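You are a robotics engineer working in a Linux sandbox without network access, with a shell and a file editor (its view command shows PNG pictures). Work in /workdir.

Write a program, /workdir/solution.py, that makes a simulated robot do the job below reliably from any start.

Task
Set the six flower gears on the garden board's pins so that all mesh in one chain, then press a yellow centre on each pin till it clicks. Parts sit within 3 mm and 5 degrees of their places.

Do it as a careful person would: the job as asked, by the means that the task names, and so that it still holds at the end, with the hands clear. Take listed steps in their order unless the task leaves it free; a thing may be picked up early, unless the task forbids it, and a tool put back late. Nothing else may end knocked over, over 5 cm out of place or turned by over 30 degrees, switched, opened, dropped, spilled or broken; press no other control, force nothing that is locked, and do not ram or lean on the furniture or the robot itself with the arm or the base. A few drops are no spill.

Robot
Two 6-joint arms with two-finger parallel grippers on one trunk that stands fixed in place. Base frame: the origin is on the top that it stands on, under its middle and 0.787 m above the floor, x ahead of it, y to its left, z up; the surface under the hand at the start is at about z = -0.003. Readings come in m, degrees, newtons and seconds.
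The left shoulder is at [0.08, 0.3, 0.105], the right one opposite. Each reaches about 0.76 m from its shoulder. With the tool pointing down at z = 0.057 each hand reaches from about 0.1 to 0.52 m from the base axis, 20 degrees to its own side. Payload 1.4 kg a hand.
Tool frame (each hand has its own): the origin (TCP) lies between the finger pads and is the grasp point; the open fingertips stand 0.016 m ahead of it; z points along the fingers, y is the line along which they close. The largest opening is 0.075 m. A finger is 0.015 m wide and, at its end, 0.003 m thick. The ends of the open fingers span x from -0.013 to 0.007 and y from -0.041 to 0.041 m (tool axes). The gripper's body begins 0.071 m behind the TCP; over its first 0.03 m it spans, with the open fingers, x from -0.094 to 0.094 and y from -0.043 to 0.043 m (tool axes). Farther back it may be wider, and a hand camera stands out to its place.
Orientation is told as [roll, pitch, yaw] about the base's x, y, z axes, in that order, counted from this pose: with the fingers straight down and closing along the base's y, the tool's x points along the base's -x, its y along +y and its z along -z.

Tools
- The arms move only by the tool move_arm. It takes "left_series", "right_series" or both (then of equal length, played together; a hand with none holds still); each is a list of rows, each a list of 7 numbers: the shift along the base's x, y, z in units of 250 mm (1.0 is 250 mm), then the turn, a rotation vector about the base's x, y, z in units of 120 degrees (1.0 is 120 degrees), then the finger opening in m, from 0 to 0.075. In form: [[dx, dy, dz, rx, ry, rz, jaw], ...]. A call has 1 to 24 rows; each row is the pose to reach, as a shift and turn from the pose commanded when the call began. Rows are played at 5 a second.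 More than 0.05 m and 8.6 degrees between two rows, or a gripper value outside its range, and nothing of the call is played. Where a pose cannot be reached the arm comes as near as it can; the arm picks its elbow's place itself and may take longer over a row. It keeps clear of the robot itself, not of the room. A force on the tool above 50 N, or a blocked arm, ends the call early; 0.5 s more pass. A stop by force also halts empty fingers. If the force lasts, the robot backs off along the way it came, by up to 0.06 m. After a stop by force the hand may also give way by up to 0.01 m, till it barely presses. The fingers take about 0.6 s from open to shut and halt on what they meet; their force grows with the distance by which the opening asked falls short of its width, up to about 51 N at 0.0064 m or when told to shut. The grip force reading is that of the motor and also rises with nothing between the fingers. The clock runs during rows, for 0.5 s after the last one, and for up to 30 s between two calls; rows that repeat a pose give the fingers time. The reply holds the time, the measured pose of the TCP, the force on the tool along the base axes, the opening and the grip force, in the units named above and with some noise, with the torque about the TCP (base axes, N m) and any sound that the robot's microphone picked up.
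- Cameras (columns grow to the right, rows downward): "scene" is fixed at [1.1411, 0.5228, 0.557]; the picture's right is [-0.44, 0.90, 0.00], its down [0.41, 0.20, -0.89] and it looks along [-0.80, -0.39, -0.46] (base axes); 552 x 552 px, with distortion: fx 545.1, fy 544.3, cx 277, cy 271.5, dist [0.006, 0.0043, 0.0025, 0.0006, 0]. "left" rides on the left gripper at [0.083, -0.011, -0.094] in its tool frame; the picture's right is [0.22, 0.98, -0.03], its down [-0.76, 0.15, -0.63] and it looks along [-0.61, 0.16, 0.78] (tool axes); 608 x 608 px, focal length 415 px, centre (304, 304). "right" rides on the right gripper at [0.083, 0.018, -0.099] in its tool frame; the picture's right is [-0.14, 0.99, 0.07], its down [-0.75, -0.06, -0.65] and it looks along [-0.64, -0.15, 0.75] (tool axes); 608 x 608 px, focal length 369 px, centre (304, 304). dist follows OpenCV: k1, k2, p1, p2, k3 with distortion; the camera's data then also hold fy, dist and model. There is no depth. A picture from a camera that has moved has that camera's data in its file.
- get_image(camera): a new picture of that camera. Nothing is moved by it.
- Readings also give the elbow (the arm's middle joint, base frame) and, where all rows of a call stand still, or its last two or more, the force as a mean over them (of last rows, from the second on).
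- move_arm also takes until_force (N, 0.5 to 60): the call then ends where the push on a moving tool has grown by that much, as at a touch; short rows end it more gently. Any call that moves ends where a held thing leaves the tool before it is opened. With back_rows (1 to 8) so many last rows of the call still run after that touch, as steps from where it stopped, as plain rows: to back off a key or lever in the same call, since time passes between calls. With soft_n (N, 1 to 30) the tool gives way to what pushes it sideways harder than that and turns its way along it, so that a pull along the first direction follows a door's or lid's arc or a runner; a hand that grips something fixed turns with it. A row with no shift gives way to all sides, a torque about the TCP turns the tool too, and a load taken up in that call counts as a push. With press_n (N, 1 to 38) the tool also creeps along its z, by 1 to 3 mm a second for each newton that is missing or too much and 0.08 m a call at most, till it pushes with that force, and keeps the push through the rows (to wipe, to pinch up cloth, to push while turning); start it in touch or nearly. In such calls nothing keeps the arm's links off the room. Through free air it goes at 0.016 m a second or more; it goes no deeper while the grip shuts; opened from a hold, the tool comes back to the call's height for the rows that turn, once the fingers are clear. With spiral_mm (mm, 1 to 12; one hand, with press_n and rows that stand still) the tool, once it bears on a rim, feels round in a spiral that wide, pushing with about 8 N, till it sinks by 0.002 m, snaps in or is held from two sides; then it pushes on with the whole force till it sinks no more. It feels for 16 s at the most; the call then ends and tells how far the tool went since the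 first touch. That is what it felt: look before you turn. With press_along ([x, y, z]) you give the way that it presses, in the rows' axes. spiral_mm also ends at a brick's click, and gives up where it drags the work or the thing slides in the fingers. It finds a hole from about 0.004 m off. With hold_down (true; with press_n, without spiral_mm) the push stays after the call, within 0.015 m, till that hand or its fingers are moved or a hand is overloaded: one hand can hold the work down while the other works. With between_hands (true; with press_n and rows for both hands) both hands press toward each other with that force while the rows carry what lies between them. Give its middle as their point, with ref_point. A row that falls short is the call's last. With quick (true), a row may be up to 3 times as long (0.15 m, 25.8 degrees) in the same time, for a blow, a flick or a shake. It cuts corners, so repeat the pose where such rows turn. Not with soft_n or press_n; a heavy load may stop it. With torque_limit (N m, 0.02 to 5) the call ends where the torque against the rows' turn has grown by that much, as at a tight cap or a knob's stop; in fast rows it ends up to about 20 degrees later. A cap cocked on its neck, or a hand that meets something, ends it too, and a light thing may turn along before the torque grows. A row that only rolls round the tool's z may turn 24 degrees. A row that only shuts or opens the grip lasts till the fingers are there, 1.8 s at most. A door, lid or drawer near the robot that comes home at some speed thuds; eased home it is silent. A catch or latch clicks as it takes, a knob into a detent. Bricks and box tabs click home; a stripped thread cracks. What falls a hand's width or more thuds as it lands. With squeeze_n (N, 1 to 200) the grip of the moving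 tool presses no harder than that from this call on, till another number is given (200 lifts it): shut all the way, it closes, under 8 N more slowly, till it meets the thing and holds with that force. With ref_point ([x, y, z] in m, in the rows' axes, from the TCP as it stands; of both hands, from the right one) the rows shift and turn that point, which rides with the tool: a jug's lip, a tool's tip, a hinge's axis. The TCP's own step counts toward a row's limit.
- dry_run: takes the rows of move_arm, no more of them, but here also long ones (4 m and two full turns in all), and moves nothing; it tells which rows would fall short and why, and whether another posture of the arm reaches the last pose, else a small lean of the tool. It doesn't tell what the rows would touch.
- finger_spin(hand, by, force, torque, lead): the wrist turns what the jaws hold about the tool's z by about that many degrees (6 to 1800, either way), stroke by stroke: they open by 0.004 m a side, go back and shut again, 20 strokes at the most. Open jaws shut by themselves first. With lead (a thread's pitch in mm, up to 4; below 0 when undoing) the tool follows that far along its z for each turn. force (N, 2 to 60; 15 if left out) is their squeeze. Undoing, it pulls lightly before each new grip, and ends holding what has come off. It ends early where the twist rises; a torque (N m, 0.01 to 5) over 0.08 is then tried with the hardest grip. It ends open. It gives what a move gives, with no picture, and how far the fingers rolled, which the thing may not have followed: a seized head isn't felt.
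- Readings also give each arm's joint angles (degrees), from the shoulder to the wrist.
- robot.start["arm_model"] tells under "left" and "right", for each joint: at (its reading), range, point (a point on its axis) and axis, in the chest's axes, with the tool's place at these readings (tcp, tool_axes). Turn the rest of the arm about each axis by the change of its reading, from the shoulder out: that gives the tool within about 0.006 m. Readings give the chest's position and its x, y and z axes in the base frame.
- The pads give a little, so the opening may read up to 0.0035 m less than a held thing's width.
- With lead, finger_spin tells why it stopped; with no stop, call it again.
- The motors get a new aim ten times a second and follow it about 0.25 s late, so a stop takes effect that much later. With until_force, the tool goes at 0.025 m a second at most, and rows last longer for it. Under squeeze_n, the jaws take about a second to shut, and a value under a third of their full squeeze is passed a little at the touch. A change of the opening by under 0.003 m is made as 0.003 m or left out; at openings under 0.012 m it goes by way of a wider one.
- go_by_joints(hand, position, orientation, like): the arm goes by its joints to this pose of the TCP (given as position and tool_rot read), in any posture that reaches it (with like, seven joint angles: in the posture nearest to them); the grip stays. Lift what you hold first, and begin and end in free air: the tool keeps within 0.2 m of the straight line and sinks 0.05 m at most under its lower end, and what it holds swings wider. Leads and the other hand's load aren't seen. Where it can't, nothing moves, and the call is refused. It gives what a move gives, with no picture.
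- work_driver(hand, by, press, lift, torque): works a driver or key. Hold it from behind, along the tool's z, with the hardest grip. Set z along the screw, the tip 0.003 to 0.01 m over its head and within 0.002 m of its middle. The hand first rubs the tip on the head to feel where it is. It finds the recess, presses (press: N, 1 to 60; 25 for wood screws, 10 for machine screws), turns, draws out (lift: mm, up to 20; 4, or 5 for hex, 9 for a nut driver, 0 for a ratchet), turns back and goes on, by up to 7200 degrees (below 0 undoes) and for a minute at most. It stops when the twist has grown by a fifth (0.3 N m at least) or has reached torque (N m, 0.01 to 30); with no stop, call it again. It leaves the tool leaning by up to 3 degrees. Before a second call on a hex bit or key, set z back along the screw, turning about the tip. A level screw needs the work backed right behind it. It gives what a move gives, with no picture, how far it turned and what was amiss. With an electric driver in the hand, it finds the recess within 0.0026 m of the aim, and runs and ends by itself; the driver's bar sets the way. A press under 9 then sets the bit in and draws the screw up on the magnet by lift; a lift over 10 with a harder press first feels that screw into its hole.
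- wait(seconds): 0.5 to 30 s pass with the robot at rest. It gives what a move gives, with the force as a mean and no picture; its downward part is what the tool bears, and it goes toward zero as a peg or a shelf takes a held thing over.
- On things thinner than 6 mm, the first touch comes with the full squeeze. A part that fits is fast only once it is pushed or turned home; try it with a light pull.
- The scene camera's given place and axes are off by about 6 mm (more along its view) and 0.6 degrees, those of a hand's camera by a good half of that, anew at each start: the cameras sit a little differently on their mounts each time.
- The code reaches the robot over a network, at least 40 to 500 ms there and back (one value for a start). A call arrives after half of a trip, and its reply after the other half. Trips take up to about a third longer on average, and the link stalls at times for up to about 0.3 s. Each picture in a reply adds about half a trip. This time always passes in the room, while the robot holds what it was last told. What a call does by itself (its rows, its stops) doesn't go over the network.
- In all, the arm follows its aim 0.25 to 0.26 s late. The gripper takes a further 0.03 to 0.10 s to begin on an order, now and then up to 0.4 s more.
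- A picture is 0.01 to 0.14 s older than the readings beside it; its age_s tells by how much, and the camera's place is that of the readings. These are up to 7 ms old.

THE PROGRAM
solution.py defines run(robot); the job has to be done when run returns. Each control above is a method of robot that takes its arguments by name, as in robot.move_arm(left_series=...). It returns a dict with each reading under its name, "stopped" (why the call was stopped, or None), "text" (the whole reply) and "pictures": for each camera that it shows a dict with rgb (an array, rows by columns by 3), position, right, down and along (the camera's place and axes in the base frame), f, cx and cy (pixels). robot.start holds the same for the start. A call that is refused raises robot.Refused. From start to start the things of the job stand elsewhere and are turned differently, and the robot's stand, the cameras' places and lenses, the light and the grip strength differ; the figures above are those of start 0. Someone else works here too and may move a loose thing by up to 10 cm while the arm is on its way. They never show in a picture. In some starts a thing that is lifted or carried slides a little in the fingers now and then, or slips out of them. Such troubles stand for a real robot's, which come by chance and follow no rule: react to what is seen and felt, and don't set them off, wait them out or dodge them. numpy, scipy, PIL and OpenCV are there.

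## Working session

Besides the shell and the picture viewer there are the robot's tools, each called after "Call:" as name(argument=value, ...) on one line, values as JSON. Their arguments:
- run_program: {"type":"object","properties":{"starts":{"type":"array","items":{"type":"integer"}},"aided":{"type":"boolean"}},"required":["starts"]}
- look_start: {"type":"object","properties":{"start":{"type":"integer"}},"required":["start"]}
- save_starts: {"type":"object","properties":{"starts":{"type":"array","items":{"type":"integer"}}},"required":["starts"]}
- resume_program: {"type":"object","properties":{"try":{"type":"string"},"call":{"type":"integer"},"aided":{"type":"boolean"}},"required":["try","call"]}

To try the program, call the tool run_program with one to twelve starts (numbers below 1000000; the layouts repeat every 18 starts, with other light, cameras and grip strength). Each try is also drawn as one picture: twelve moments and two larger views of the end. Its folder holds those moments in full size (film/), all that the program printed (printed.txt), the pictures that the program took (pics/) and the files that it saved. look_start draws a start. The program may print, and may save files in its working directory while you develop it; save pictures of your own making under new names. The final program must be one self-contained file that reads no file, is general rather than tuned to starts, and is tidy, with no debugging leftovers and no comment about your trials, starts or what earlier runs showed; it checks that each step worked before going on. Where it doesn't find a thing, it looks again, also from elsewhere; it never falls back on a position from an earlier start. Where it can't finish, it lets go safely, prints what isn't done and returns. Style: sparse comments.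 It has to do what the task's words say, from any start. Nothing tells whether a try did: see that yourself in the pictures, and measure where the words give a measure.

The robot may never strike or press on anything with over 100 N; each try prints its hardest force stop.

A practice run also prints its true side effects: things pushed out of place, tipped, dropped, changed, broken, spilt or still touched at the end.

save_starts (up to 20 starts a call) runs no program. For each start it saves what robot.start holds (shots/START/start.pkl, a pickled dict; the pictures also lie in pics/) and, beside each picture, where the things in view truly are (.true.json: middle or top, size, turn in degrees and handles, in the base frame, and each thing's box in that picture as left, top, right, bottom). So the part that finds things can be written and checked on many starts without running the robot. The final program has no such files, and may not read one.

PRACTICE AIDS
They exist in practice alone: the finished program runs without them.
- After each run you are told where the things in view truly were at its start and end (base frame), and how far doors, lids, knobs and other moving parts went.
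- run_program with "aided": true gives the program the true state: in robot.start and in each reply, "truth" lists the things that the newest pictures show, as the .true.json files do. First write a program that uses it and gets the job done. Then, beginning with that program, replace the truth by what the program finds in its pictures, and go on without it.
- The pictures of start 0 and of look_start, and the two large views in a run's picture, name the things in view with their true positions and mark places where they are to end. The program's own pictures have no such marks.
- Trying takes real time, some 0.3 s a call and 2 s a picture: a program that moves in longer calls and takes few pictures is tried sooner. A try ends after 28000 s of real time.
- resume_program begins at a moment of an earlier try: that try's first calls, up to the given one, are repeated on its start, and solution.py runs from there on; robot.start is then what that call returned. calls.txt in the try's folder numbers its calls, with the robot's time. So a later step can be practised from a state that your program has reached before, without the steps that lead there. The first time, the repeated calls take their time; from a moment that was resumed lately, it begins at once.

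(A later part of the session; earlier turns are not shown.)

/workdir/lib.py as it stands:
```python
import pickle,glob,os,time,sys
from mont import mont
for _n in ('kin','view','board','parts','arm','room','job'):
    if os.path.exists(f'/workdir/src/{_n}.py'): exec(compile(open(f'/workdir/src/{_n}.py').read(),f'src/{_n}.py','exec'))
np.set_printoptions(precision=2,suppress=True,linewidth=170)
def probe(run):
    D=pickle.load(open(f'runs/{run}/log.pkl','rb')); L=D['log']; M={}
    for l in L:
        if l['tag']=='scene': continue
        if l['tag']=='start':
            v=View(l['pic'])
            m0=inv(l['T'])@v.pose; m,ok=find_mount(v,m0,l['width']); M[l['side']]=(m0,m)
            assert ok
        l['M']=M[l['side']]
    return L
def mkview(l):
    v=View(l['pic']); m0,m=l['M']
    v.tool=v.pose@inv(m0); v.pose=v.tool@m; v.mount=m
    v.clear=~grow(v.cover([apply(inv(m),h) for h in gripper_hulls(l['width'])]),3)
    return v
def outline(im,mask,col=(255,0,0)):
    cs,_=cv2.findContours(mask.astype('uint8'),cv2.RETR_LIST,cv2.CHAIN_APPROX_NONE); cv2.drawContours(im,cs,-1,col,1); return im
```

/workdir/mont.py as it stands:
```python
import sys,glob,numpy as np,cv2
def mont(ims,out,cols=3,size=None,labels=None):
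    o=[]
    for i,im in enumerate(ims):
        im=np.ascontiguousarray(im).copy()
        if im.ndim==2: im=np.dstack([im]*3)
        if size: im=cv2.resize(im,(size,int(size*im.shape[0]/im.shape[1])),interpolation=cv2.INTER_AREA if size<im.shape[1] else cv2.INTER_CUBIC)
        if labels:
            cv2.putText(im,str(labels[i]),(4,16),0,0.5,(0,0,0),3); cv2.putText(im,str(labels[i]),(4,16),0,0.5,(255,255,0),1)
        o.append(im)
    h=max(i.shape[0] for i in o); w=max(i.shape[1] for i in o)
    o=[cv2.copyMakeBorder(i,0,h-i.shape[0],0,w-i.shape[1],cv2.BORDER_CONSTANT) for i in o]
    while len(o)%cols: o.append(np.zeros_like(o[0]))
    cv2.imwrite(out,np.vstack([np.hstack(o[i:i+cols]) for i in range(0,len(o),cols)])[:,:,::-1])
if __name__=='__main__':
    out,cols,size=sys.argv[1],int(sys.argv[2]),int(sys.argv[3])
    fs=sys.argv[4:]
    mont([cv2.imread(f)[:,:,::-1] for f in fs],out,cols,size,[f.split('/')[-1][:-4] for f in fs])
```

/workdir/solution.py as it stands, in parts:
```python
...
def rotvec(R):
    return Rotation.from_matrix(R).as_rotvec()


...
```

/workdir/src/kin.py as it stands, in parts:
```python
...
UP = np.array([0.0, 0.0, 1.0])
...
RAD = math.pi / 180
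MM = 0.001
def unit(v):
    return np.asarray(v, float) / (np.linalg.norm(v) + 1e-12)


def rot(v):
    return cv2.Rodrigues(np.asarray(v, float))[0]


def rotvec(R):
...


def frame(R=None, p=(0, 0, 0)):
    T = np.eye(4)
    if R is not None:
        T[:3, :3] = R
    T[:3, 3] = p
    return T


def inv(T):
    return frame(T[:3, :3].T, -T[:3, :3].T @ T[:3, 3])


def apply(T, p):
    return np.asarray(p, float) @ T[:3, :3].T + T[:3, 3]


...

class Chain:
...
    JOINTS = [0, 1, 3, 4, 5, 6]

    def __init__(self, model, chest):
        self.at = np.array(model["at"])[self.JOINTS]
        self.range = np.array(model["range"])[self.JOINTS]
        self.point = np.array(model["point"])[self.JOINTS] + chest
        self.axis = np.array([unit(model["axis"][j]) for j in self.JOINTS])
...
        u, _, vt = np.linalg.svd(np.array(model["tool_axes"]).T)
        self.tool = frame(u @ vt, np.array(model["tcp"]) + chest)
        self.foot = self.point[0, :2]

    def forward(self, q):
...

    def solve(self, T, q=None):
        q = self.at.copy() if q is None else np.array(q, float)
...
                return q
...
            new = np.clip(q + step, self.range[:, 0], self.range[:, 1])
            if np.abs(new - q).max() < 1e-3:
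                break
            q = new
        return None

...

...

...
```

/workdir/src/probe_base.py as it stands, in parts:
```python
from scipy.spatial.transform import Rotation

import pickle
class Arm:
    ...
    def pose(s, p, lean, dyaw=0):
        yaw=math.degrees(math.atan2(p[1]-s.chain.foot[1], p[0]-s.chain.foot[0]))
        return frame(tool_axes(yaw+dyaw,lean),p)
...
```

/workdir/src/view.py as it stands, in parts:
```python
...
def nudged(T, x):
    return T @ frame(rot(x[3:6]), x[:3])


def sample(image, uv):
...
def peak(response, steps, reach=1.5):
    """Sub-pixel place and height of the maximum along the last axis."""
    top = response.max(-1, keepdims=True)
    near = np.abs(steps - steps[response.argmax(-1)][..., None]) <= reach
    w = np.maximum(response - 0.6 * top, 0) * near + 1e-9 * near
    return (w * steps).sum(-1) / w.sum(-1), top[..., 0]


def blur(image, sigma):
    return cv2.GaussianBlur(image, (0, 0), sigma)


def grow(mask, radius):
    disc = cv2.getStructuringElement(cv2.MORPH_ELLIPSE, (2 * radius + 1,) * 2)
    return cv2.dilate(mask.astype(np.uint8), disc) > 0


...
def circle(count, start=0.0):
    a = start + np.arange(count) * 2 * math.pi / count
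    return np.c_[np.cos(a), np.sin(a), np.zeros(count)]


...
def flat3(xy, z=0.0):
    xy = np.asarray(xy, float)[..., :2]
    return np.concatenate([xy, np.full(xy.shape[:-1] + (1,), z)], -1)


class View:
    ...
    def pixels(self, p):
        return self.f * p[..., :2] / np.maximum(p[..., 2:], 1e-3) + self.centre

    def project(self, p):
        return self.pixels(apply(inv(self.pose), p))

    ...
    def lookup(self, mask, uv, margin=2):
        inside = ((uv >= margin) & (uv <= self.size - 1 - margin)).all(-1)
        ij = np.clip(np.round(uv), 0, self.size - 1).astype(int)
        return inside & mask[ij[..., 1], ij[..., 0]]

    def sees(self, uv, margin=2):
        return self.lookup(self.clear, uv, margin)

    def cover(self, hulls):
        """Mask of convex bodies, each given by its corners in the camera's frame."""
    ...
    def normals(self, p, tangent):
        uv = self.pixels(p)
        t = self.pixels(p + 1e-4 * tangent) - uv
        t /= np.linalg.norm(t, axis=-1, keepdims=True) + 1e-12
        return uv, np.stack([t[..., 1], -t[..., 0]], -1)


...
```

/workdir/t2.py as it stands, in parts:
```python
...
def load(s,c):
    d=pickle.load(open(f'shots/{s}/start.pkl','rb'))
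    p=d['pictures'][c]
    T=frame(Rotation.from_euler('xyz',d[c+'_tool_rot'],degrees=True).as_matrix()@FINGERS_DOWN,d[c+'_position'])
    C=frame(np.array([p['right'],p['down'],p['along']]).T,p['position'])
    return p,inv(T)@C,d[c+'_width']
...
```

```bash
cd /workdir
sed -i 's/^PRINT_HALF = .*/PRINT_HALF = np.array([146.7, 81.85]) * MM/' src/board.py
python3 - <<'E'
s=open('/workdir/src/kin.py').read()
a=s.index('class Chain:')
s=s[:a]+'''class Chain:
    """One arm's kinematics; angles in degrees."""
    JOINTS = [0, 1, 3, 4, 5, 6]

    def __init__(self, model, chest):
        self.at = np.array(model["at"])[self.JOINTS]
        self.range = np.array(model["range"])[self.JOINTS]
        self.point = np.array(model["point"])[self.JOINTS] + chest
        self.axis = np.array([unit(model["axis"][j]) for j in self.JOINTS])
        self.skew = np.cross(np.eye(3), self.axis[:, None])
        u, _, vt = np.linalg.svd(np.array(model["tool_axes"]).T)
        self.tool = frame(u @ vt, np.array(model["tcp"]) + chest)
        self.foot = self.point[0, :2]

    def forward(self, q):
        """The tool's pose, and each joint's place and axis."""
        a = ((q - self.at) * RAD)[:, None, None]
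        turns = np.eye(3) + np.sin(a) * self.skew + (1 - np.cos(a)) * (self.skew @ self.skew)
        R, t, points, axes = np.eye(3), np.zeros(3), np.empty((6, 3)), np.empty((6, 3))
        for j in range(6):
            points[j], axes[j] = R @ self.point[j] + t, R @ self.axis[j]
            R = R @ turns[j]
            t = points[j] - R @ self.point[j]
        return frame(R, t) @ self.tool, points, axes

    def solve(self, T, q=None):
        q = self.at.copy() if q is None else np.array(q, float)
        for _ in range(30):
            now, points, axes = self.forward(q)
            e = np.concatenate([T[:3, 3] - now[:3, 3], 0.2 * rotvec(T[:3, :3] @ now[:3, :3].T)])
            if e @ e < 1e-8:
                return q
            arm = now[:3, 3] - points
            J = np.hstack([axes[:, [1, 2, 0]] * arm[:, [2, 0, 1]] - axes[:, [2, 0, 1]] * arm[:, [1, 2, 0]], 0.2 * axes])
            step = J @ np.linalg.solve(J.T @ J + 1e-5 * np.eye(6), e) / RAD
            step *= min(1.0, 30 / (np.abs(step).max() + 1e-9))
            new = np.clip(q + step, self.range[:, 0], self.range[:, 1])
            if np.abs(new - q).max() < 1e-3:
                break
            q = new
        return None

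    def weight_torques(self, q):
        T, p, axes = self.forward(q)
        centres = np.array([(p[1] + p[2]) / 2, (p[2] + p[3]) / 2, p[4], T[:3, 3] - 0.1 * T[:3, 2]])
        weights = np.array([12, 9, 7, 8])[:, None]
        levers = [((centres[j - 1:] - p[j]) * weights[j - 1:]).sum(0) for j in (1, 2, 3)]
        return np.array([a[1] * m[0] - a[0] * m[1] for a, m in zip(axes[1:4], levers)])

    # Joint offsets (degrees), sag (degrees per N m), the foot's place, and the camera's mount about the TCP.
    ERROR_SPREAD = np.r_[1, 1, 1.5, 4, 3, 4, 0.15, 0.2, 0.2, [1.5 * MM] * 3, [0.3 * MM] * 3, [0.3 * RAD] * 3]

    def corrected(self, q, read, error):
        offset = error[:6] + np.r_[0, (error[6:9] + 0.2) * self.weight_torques(q), 0, 0]
        return frame(None, error[9:12]) @ self.forward(q + offset)[0] @ inv(self.forward(q)[0]) @ read
'''
s=s.replace("    return Rotation.from_matrix(R).as_rotvec()","    return cv2.Rodrigues(np.ascontiguousarray(R))[0].ravel()").replace("from scipy.spatial.transform import Rotation\n","")
open('/workdir/src/kin.py','w').write(s)
E
sed -i '1i from scipy.spatial.transform import Rotation' src/probe_base.py
cat > t7.py <<'E'
from lib import *
O=pickle.load(open('v/sights.pkl','rb')); OUT=[]
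for run,o in O.items():
    st=pickle.load(open(f'runs/{run}/log.pkl','rb'))['start']
    ch={s:Chain(st['arm_model'][s],np.array(st['chest position'])) for s in('left','right')}
    S=[s for s in o['S'] if s[0]['tag']=='board']
    sc=o['sc']*0.3053/0.3; k=sc*146.7/(o['sc']*151)
    sp=np.r_[.001,.001,.01,.01,.002,Chain.ERROR_SPREAD,Chain.ERROR_SPREAD]
    def cam(x,l,tool,mount):
        e=x[5:23] if l['side']=='left' else x[23:]
        return nudged(ch[l['side']].corrected(l['q'],tool,e),e[12:])@mount
    def res(y):
        x=y*sp; B=frame(rot(UP*x[3])@o['pose'][:3,:3],o['pose'][:3,3]+x[:3]); E=[]
        for l,tool,mount,c,cov,i in S:
            d=mount@inv(cam(x,l,tool,mount))@B@frame(c[:3,:3],c[:3,3]*k*(1+x[4]))@inv(mount)
            E.append(np.r_[d[:3,3]/0.0006,rotvec(d[:3,:3])/0.002])
        return np.ravel(E),y
    y,cov=fit(res,np.zeros(41),8,1e-3); x=y*sp
    print(run,sc,x[:5]*1000,res(y)[0].std())
    for l in probe(run):
        if l['tag']=='scene': continue
        v=mkview(l); l['cam']=cam(x,l,v.tool,v.mount); l['sc']=sc; l['run']=run; l['all']=st['truth']
        l['board']=frame(rot(UP*x[3])@o['pose'][:3,:3],o['pose'][:3,3]+x[:3]); l['pins']=o['pins'][np.abs(o['pins'][:,1])<0.05]*k
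        OUT.append(l)
pickle.dump(OUT,open('v/cal.pkl','wb'))
E
python3 t7.py
cat > t8.py <<'E'
from lib import *
L=pickle.load(open('v/cal.pkl','rb'))
ims=[];lab=[]
def grid(im,half):
    n=im.shape[0]
    for g in np.arange(-50,51,5):
        a=int((g+half)/(2*half)*(n-1)); cv2.line(im,(a,n//2-4),(a,n//2+4),(0,0,0),1); cv2.line(im,(n//2-4,a),(n//2+4,a),(0,0,0),1)
    return im
for name in ('red','white','blue','purple'):
    c=[l for l in L if l['tag'].startswith('near '+name)]
    l=min(c,key=lambda l:l['cam'][2,2]); v=mkview(l); v.pose=l['cam']
    t=[t for t in l['all'] if t['name'].startswith(name)][0]; sc=l['sc']
    G=frame(rot(UP*t['yaw']*RAD),[*t['centre'][:2],t['foot_top_z'][0]])
    half=t['size'][0]/sc*500+3
    g=np.stack(np.meshgrid(*[np.linspace(-half,half,440)]*2),-1)
    ims.append(grid(sample(v.rgb,v.project(apply(G,flat3(g,8.5)*sc*MM))).copy(),half)); lab.append(f'{name} {half:.1f}')
for name in ('red','white','orange','flower'):
    c=[l for l in L if l['tag'].startswith('near '+name)]
    l=max(c,key=lambda l:l['cam'][2,2]); v=mkview(l); v.pose=l['cam']
    t=min([t for t in l['all'] if t['name'].startswith(name)],key=lambda t:np.linalg.norm(t['centre']-l['T'][:3,3]))
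    u=v.project(np.array(t['centre'])); r=t['size'][0]*0.65/np.linalg.norm(v.pose[:3,3]-t['centre'])*v.f[0]*(1.5 if name=='flower' else 1.1)
    g=np.stack(np.meshgrid(*[np.linspace(r,-r,440)]*2),-1)
    ims.append(cv2.remap(v.rgb,(g+u).astype('f'),None,cv2.INTER_CUBIC)); lab.append(name)
mont(ims,'v/a.png',4,None,lab)
E
python3 t8.py
```

```text
009_start4 1.06 [-6.57 -1.41  4.03 -1.58  1.68] 1.2655959422340914
009_start7 0.9433333333333332 [ 3.34 -0.1  -1.14 -5.61 -2.55] 0.865149075521882
009_start13 1.02 [ 0.93 -0.63 -1.09 -0.58 -0.7 ] 0.8734568065112023
009_start27 0.9966666666666667 [  0.83  -1.94  -3.34 -20.84   0.7 ] 0.9022141373738529
```

View /workdir/v/a.png

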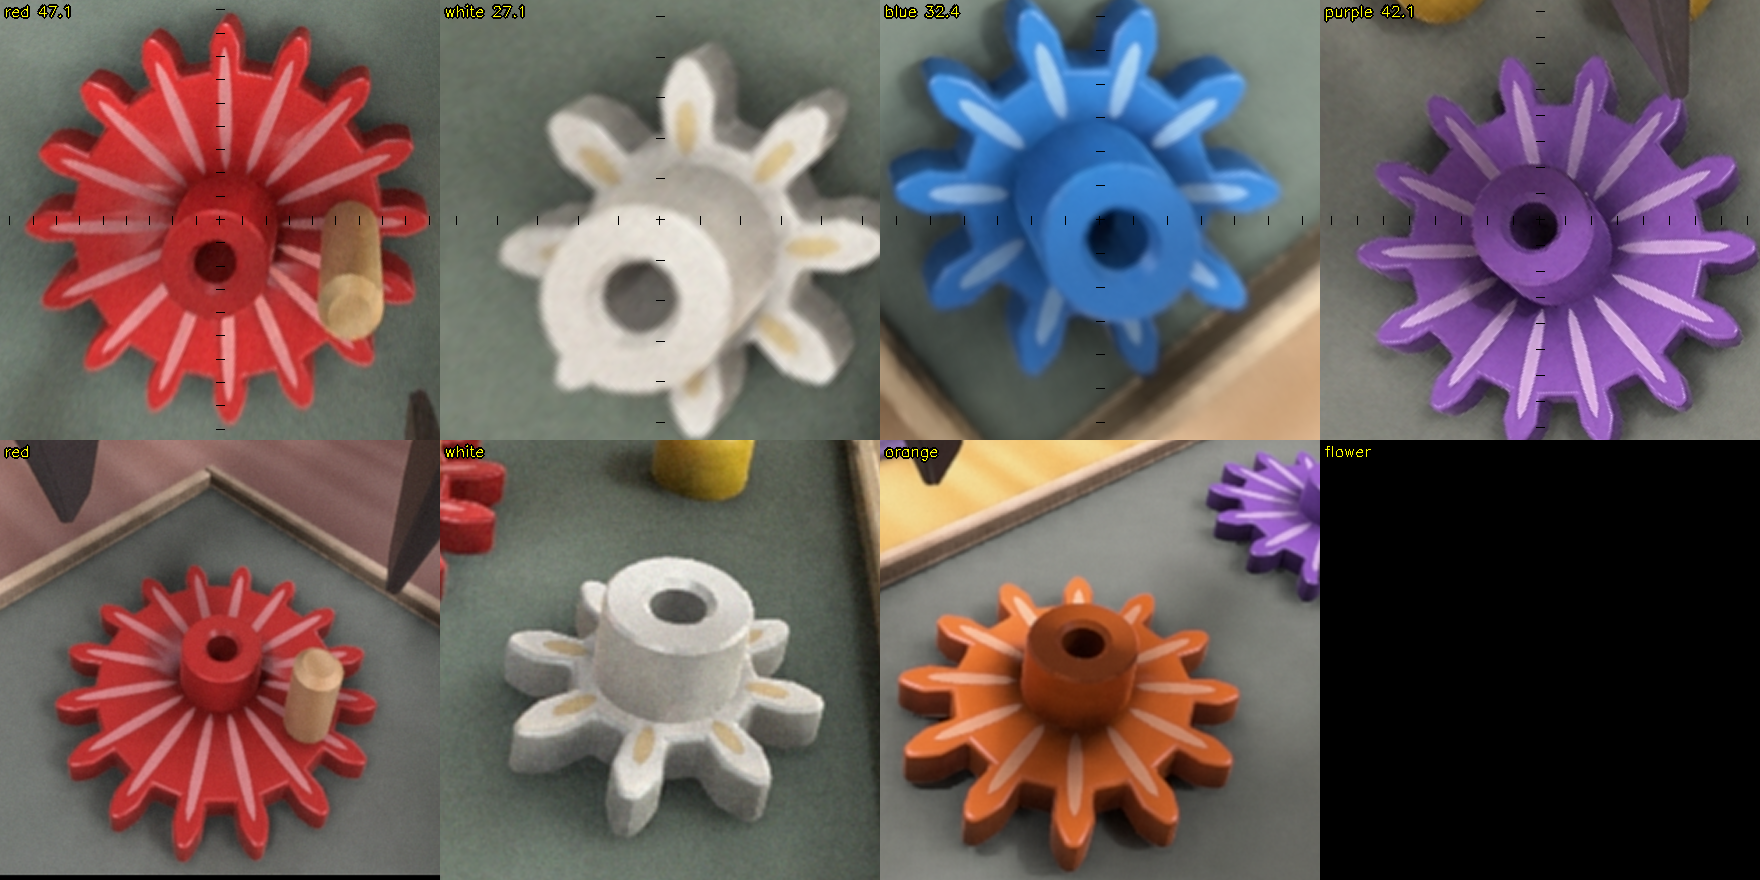

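```bash
cd /workdir && cat > src/parts.py <<'E'


# ---------------------------------------------------------------- gears and centres

MODULE = 5 * MM
DISC, HUB_TOP, HUB_RADIUS, BORE_RADIUS = 8 * MM, 21.5 * MM, 11 * MM, 4.3 * MM
CRANK_ARM, CRANK_RADIUS, CRANK_TOP = 28 * MM, 5.7 * MM, 35 * MM
TOOTH = np.array([[-6.25, 3.0], [0.0, 3.1], [4.2, 1.1]]) * MM
STRIPE = np.array([12.5, -1.0, 1.5]) * MM
CAP_RADIUS, CAP_WALL, CAP_TOP = 10.5 * MM, 10 * MM, 17 * MM
GEARS = {"white": (8, None), "blue": (10, 213), "pink": (11, 322), "orange": (12, 22), "purple": (14, 270),
         "red": (16, 355)}
STRIPE_EDGE, TOP_EDGE, OUTLINE, HUB_EDGE, BORE_EDGE = range(5)


def cylinder(radius, low, high, x=0.0):
    return np.vstack([circle(16) * radius + [x, 0, z] for z in (low, high)])


def hue_match(view, hue, width):
    return np.exp(-(((view.hue - hue + 180) % 360 - 180) / width) ** 4)


class Gear:
    def __init__(self, colour, scale):
        self.name, self.scale = colour + " gear", scale
        self.teeth, self.hue = GEARS[colour]
        self.crank = colour == "red"
        self.step = 2 * math.pi / self.teeth
        pitch = self.teeth * MODULE / 2
        self.radius, self.height = (pitch + TOOTH[2, 0]) * scale, HUB_TOP * scale
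        self.grip_width, self.grip_floor = 2 * HUB_RADIUS * scale, DISC * scale
        flank = TOOTH + [pitch, 0]
        self.outline = self.around(np.vstack([flank * [1, -1], flank[::-1]]))
        self.posts = [cylinder(HUB_RADIUS, DISC, HUB_TOP) * scale]
        if self.crank:
            self.posts.append(cylinder(CRANK_RADIUS, DISC, CRANK_TOP, CRANK_ARM) * scale)

        middle, length = (pitch + STRIPE[1] + STRIPE[0]) / 2, (pitch + STRIPE[1] - STRIPE[0]) / 2
        a = np.array([0, 30, 60, 90, 120, 150, 180, 210, 240, 270, 300, 330]) * RAD
        stripe = self.around(np.c_[middle + length * np.cos(a), STRIPE[2] * np.sin(a)], DISC)
        stripe_way = self.around(np.c_[-length * np.sin(a), STRIPE[2] * np.cos(a)])
        side = np.roll(self.outline, -1, 0) - self.outline
        tip = np.arange(len(side)) % 6 == 2
        rim = np.vstack([(self.outline + t * side)[m] for t, m in ((0.3, ~tip), (0.7, ~tip), (0.5, tip))])
        rim_way = np.vstack([side[~tip], side[~tip], side[tip]])
        ring, ring_way = circle(24), circle(24, math.pi / 2)
        groups = [(stripe, stripe_way, STRIPE_EDGE), (rim + UP * DISC * scale, rim_way, TOP_EDGE),
                  (rim, rim_way, OUTLINE), ((ring * HUB_RADIUS + UP * HUB_TOP) * scale, ring_way, HUB_EDGE),
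                  ((ring * BORE_RADIUS + UP * (HUB_TOP - MM)) * scale, ring_way, BORE_EDGE)]
        self.edge = np.vstack([g[0] for g in groups])
        self.way = np.vstack([g[1] / np.linalg.norm(g[1], axis=1, keepdims=True) for g in groups])
        self.group = np.concatenate([[g[2]] * len(g[0]) for g in groups])

        between = np.array([math.cos(self.step / 2), math.sin(self.step / 2)])
        self.probes = [self.around([[middle + k * length, 0] for k in (-0.5, 0.1, 0.65)], DISC),
                       self.around([[pitch + 2 * MM, 0]], DISC),
                       self.around([between * (pitch + MM), [pitch + 8 * MM, 0]], DISC),
                       (circle(5) * 2 * MM + UP * (HUB_TOP - MM)) * scale]

    def around(self, xy, z=0.0):
        return np.vstack([flat3(xy, z) @ rot(UP * k * self.step).T for k in range(self.teeth)]) * self.scale

    def hulls(self):
        return [cylinder(self.radius * 1.02, 0, DISC * self.scale)] + self.posts

    def colour(self, view):
        if self.hue is None:
            low = view.smooth.min(2)
            return np.clip(np.log((low + 10) / blur(low + 10, 25)) * 3, 0, 1) * np.clip(2.5 - 7 * view.sat, 0, 1)
        floor = {22: 0.4, 355: 0.35}.get(self.hue, 0.15)
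        return hue_match(view, self.hue, 17 if floor > 0.2 else 26) * np.clip((view.sat - floor) / 0.25, 0, 1)

    def stripes(self, view):
        """An image in which the petals' stripes are bright."""
        r, g, b = cv2.split(np.log(view.smooth + 25))
        return 4 * ((r + g) / 2 - b) if self.hue is None else {213: r, 22: b}.get(self.hue, g)

    def search(self, view, pose, reach, tilts):
        """Likely poses near pose, by a template's score."""
        size = view.f[0] * MM / np.linalg.norm(pose[:3, 3])
        stripes, colour, shade = self.stripes(view), blur(self.colour(view), 0.8 * size), np.log(view.val + 10)
        ridge = np.clip((blur(stripes, 0.9 * size) - blur(stripes, 2.5 * size)) / 0.12, -1, 1)
        hole = np.clip((blur(shade, 5 * size) - blur(shade, 1.5 * size)) / 0.2, -1, 1)
        maps = [m * view.clear for m in (ridge, 0.5 * colour - 0.25, 0.25 - 0.5 * colour, 0.2 * hole)]

        def best(centre, spins, span, count):
            shifts = box(*[np.linspace(-span, span, count)] * 2, (0,)) @ pose[:3, :3].T
            R = np.array([centre[:3, :3] @ rot(UP * s) for s in spins])
            score = 0
            for image, points in zip(maps, self.probes):
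                p = (points @ R.transpose(0, 2, 1) + centre[:3, 3]).astype(np.float32)
                score = score + sample(image, view.pixels(p[:, None] + shifts[:, None].astype(np.float32))).mean(2)
            i, j = np.unravel_index(score.argmax(), score.shape)
            return score[i, j], frame(R[i], centre[:3, 3] + shifts[j])

        spins = (np.arange(8) - 4) / 8 * self.step
        found = [best(pose, spins, reach, 2 * math.ceil(reach / (1.6 * MM)) + 1)]
        for tilt in tilts:
            found.append(best(found[0][1] @ frame(rot(tilt), UP * self.radius * np.linalg.norm(tilt)), spins, 6 * MM, 9))
        found.sort(key=lambda f: -f[0])
        return [best(p, spins[1:] / 4, 1.4 * MM, 5)[1] for _, p in found[:3]]

    def turn_to_crank(self, view, pose):
        wood = hue_match(view, 28, 16) * (view.sat > 0.2) * view.clear
        post = np.array([[CRANK_ARM, 0, z] for z in np.linspace(DISC + 2 * MM, CRANK_TOP, 9)]) * self.scale
        weight = np.linspace(2, 0.3, 9)
        options = [pose @ frame(rot(UP * k * self.step)) for k in range(self.teeth)]
        return max(options, key=lambda p: sample(wood, view.pixels(apply(p, post))) @ weight)

    def refine(self, view, start, prior, spread):
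        stripes, colour, x = self.stripes(view), self.colour(view), np.zeros(11)
        size = view.f[0] * MM / np.linalg.norm(start[:3, 3])
        for reach, noise in ((max(3, 2 * size), 1.0), (max(2.5, 1.2 * size), 0.6), (2, 0.4), (2, 0.4)):
            pose = nudged(start, x)
            uv, n = view.normals(apply(pose, self.edge), -self.way @ pose[:3, :3].T)
            body = np.zeros(view.clear.shape, np.uint8)
            for z in np.linspace(0, DISC * self.scale, 9):
                cv2.fillPoly(body, [np.round(view.pixels(apply(pose, self.outline + UP * z))).astype(np.int32)], 1)
            posts = [grow(view.cover([apply(pose, p)]), 2) for p in self.posts]
            use = view.sees(uv) & ((self.group >= HUB_EDGE) | ~view.lookup(posts[0], uv))
            use &= (self.group != OUTLINE) | ~view.lookup(body > 0, uv + 2 * n)
            if self.crank:
                use &= ~view.lookup(posts[1], uv)
            if use.sum() < 0.25 * len(use):
                return None
            uv, n, group, points = uv[use], n[use], self.group[use], self.edge[use]
            steps = np.arange(-reach, reach + 0.1, 0.25)
            line, half = uv[:, None] + steps[:, None] * n[:, None], 0.8 * n[:, None]
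            inner, outer = sample(view.smooth, line - half), sample(view.smooth, line + half)
            response = np.linalg.norm(inner - outer, axis=2) / (inner.mean((1, 2)) + 20)[:, None]
            for kind, image in ((STRIPE_EDGE, stripes), (BORE_EDGE, -view.val), (OUTLINE, colour if self.hue else None)):
                if image is not None:
                    rows = group == kind
                    fall = sample(image, (line - half)[rows]) - sample(image, (line + half)[rows])
                    response[rows] = fall if kind == STRIPE_EDGE and not self.hue else response[rows] * (fall > 0)
            offset, height = peak(response, steps)
            good = (height > 0.06) & (np.abs(offset) < reach - 0.4)
            edge = uv + offset[:, None] * n
            sigma = noise * np.array([1, 1.5, 2, 1.5, 1.5])[group]

            def residuals(y):
                moved = nudged(start, y)
                miss = ((view.pixels(apply(moved, points)) - edge) * n).sum(1) + y[6:][group]
                off = inv(prior) @ moved
                return (miss / sigma)[good], np.r_[np.r_[off[:3, 3], off[:2, 2]] / spread, y[6:] / 0.3]

            x, _ = fit(residuals, x, 3)
        close = np.zeros(len(good), bool)
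        close[good] = np.abs(residuals(x)[0] * sigma[good]) < 0.45 + 0.12 * size
        quality = (close[group == STRIPE_EDGE].mean() + close[group != STRIPE_EDGE].mean()) / 2
        return Record(pose=nudged(start, x), quality=quality, seen=use.mean(),
                      debug=(np.nonzero(use)[0][good], edge[good], n[good], x[6:]))

    def locate(self, view, guess, spread, reach, loose=False):
        """The gear's pose in the camera's frame; spread is the guess's doubt (x, y, z, two tilts)."""
        slope = 5.5 * MM / self.radius
        tilts = np.vstack([circle(8) * slope, circle(4) * slope / 2])
        best = None
        for options in ([], tilts)[:1 + loose]:
            for pose in self.search(view, guess, reach, options):
                if self.crank and loose:
                    pose = self.turn_to_crank(view, pose)
                found = self.refine(view, pose, guess, np.array(spread))
                if found and (best is None or found.quality > best.quality):
                    best = found
            if best and best.quality > 0.7:
                break
        return best


class Cap:
    name, crank = "yellow centre", False

    def __init__(self, scale):
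        self.scale = scale
        self.radius, self.height = CAP_RADIUS * scale, CAP_TOP * scale
        self.grip_width, self.grip_floor = 2 * self.radius, 0.0
        dome = [(CAP_RADIUS * math.cos(a), CAP_WALL + (CAP_TOP - CAP_WALL) * math.sin(a))
                for a in np.linspace(0, 1.5, 10)]
        self.skin = np.vstack([circle(48) * r + UP * z for r, z in [(CAP_RADIUS, 0.0)] + dome]) * scale

    def hulls(self):
        return [self.skin[::3]]

    def colour(self, view):
        return hue_match(view, 50, 20) * view.sat

    def locate(self, view, guess, spread, reach, loose=False):
        colour, n = self.colour(view), circle(40)[:, :2]
        size = view.f[0] * MM / np.linalg.norm(guess[:3, 3])

        def rim(pose):
            return self.skin[(view.pixels(apply(pose, self.skin)) @ n.T).argmax(0)]

        shifts = box(*[np.linspace(-reach, reach, 2 * math.ceil(reach / MM) + 1)] * 2, (0,))
        uv = view.pixels(apply(guess, rim(guess) + shifts[:, None]))
        gap = (1 + size) * n
        contrast = np.clip(sample(colour, uv - gap) - sample(colour, uv + gap), -0.2, 0.2) * view.sees(uv)
        start, x = guess @ frame(None, shifts[contrast.sum(1).argmax()]), np.zeros(3)
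        for span in (2 + size, 2 + size / 2, 2):
            pose = start @ frame(None, x)
            points = rim(pose)
            uv = view.pixels(apply(pose, points))
            steps = np.arange(-span, span + 0.1, 0.25)
            line, half = uv[:, None] + steps[:, None] * n[:, None], 0.8 * n[:, None]
            fall = sample(colour, line - 2 * half) - sample(colour, line + 2 * half)
            change = np.linalg.norm(sample(view.smooth, line - half) - sample(view.smooth, line + half), axis=2)
            offset, height = peak(change * np.clip(2 * fall / (fall.max(1, keepdims=True) + 0.02), 0, 1), steps)
            use = view.sees(uv)
            good = use & (height > 5) & (fall.max(1) > 0.06)
            if good.sum() < 10:
                return None
            edge = uv + offset[:, None] * n

            def residuals(y):
                miss = ((view.pixels(apply(start, points + y)) - edge) * n).sum(1)
                return miss[good] / 0.7, apply(inv(guess) @ start, y) / spread[:3]

            x, _ = fit(residuals, x, 3)
        close = np.abs(residuals(x)[0] * 0.7) < 0.6 + 0.12 * size
        pose = start @ frame(None, x)
        filled = sample(colour, 0.5 * (uv + uv.mean(0)))[use].mean() > 0.4
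        return Record(pose=pose, quality=filled * close.sum() / use.sum(), seen=use.mean(),
                      debug=(np.nonzero(good)[0], edge[good], n[good], x))
E
cat > t9.py <<'E'
from lib import *
L=pickle.load(open('v/cal.pkl','rb'))
def crop(v,part,f,size=300):
    u=v.pixels(apply(f.pose,UP*0.009)); r=(part.radius+0.008)/np.linalg.norm(f.pose[:3,3])*v.f[0]*1.1
    g=np.stack(np.meshgrid(*[np.linspace(r,-r,size)]*2),-1)
    im=cv2.remap(v.rgb,(g+u).astype('f'),None,cv2.INTER_CUBIC)
    tr=lambda p:tuple(np.round((r-(p-u))/(2*r)*(size-1)).astype(int))
    if isinstance(part,Gear):
        for p in v.pixels(apply(f.pose,part.edge[f.debug[0]])): cv2.circle(im,tr(p),1,(0,255,255),-1)
    else:
        h=cv2.convexHull(np.array([tr(p) for p in v.pixels(apply(f.pose,part.skin))],np.int32)); cv2.polylines(im,[h],True,(0,255,255),1)
    for p in f.debug[1]: cv2.circle(im,tr(p),0,(0,0,0),-1)
    return im
if __name__=='__main__':
  R=[]
  for l in L:
    if l['tag'].split()[0] not in('near','far'): continue
    name=l['tag'].split()[1]
    t=min([t for t in l['all'] if t['name'].startswith(name)],key=lambda t:np.linalg.norm(t['centre']-l['T'][:3,3]))
    if np.linalg.norm((t['centre']-l['T'][:3,3])[:2])>0.03: continue
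    v=mkview(l); v.pose=l['cam']; sc=l['sc']
    part=Cap(sc) if name=='flower' else Gear(name,sc)
    G=frame(None,[*t['centre'][:2],t['foot_top_z'][0]])
    t0=time.time()
    f=part.locate(v,inv(v.pose)@G,[.02,.02,.02,.3,.3],0.012,True)
    if f is None: print('none',l['run'],l['tag']); continue
    W=v.pose@f.pose
    R.append((name,f,v,part,(W[:3,3]-G[:3,3])*1000,W[:2,2]/RAD,l,time.time()-t0))
  for name in list(GEARS)+['flower']:
    r=[x for x in R if x[0]==name]
    print(name,len(r),'q',np.sort([x[1].quality for x in r]),'t',np.mean([x[7] for x in r]).round(2))
    print('   tilt',np.array([np.linalg.norm(x[5]) for x in r]),'dz',np.array([x[4][2] for x in r]).round(1),'dil',np.mean([x[1].debug[3] for x in r],0))
  pickle.dump([(x[0],x[1],x[2].f,x[3].scale) for x in R],open('v/fits.pkl','wb'))
  R.sort(key=lambda x:x[1].quality)
  S=[x for x in R if x[0]!='flower'][:6]+[x for x in R if x[0]=='flower'][:4]
  mont([crop(x[2],x[3],x[1]) for x in S],'v/a.png',5,None,[f'{x[1].quality:.2f}' for x in S])
E
python3 t9.py
```

```text
white 6 q [0.73 0.75 0.83 0.83 0.87 0.91] t 0.09
   tilt [1.77 1.16 1.33 0.54 1.37 1.5 ] dz [-4.5 -4.4 -5.7 -5.4 -6.4 -6. ] dil [-0.43  0.61  0.02  0.01 -0.04]
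blue 8 q [0.71 0.78 0.79 0.79 0.79 0.81 0.81 0.86] t 0.08
   tilt [0.49 0.55 0.86 0.68 0.92 0.82 1.47 1.42] dz [-0.9 -0.4 -4.3 -3.3 -5.  -4.9 -4.  -4.3] dil [-0.01  0.41 -0.27  0.17 -0.01]
pink 8 q [0.57 0.63 0.64 0.68 0.74 0.76 0.8  0.84] t 0.12
   tilt [1.2  1.29 1.55 1.47 0.68 0.62 0.35 0.41] dz [-1.6 -0.4 -2.6 -2.5 -3.4 -3.4 -5.1 -4.9] dil [-0.13  0.32 -0.25  0.06 -0.  ]
orange 8 q [0.77 0.8  0.8  0.82 0.85 0.87 0.88 0.93] t 0.09
   tilt [1.16 1.14 0.62 0.6  0.59 0.53 0.48 0.58] dz [-1.  -0.7 -3.9 -2.8 -3.7 -3.8 -4.9 -5.2] dil [-0.11  0.35 -0.32 -0.07  0.01]
purple 8 q [0.82 0.84 0.84 0.84 0.85 0.87 0.91 0.92] t 0.07
   tilt [0.91 0.86 0.84 0.88 0.58 0.5  0.4  0.38] dz [-2.6 -1.9 -2.9 -2.4 -3.5 -2.9 -3.1 -3.3] dil [-0.17  0.2  -0.21 -0.03 -0.04]
red 8 q [0.74 0.75 0.83 0.84 0.84 0.87 0.88 0.89] t 0.08
   tilt [1.24 1.24 1.36 1.41 0.44 0.5  1.03 1.03] dz [ 1.8  1.9 -2.3 -1.7 -3.4 -3.1 -4.  -3.5] dil [-0.    0.3  -0.31  0.06  0.06]
flower 30 q [0.12 0.15 0.78 0.85 0.93 0.95 0.95 0.95 0.97 0.97 1.   1.   1.   1.   1.   1.   1.   1.   1.   1.   1.   1.   1.   1.   1.   1.   1.   1.   1.   1.  ] t 0.04
   tilt [0. 0. 0. 0. 0. 0. 0. 0. 0. 0. 0. 0. 0. 0. 0. 0. 0. 0. 0. 0. 0. 0. 0. 0. 0. 0. 0. 0. 0. 0.] dz [-0.9 -1.9 -0.5 -1.3 -3.6 -6.8  0.9  0.7 -1.3 -1.6 -1.7 -0.8 -1.6 -1.3 -3.1 -2.  -2.4 -2.2 -2.2 -1.4 -2.6 -1.9 -2.1 -2.8 -3.5 -3.4 -1.1 -1.4 -1.3 -2.1] dil [ 0.  0. -0.]
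```

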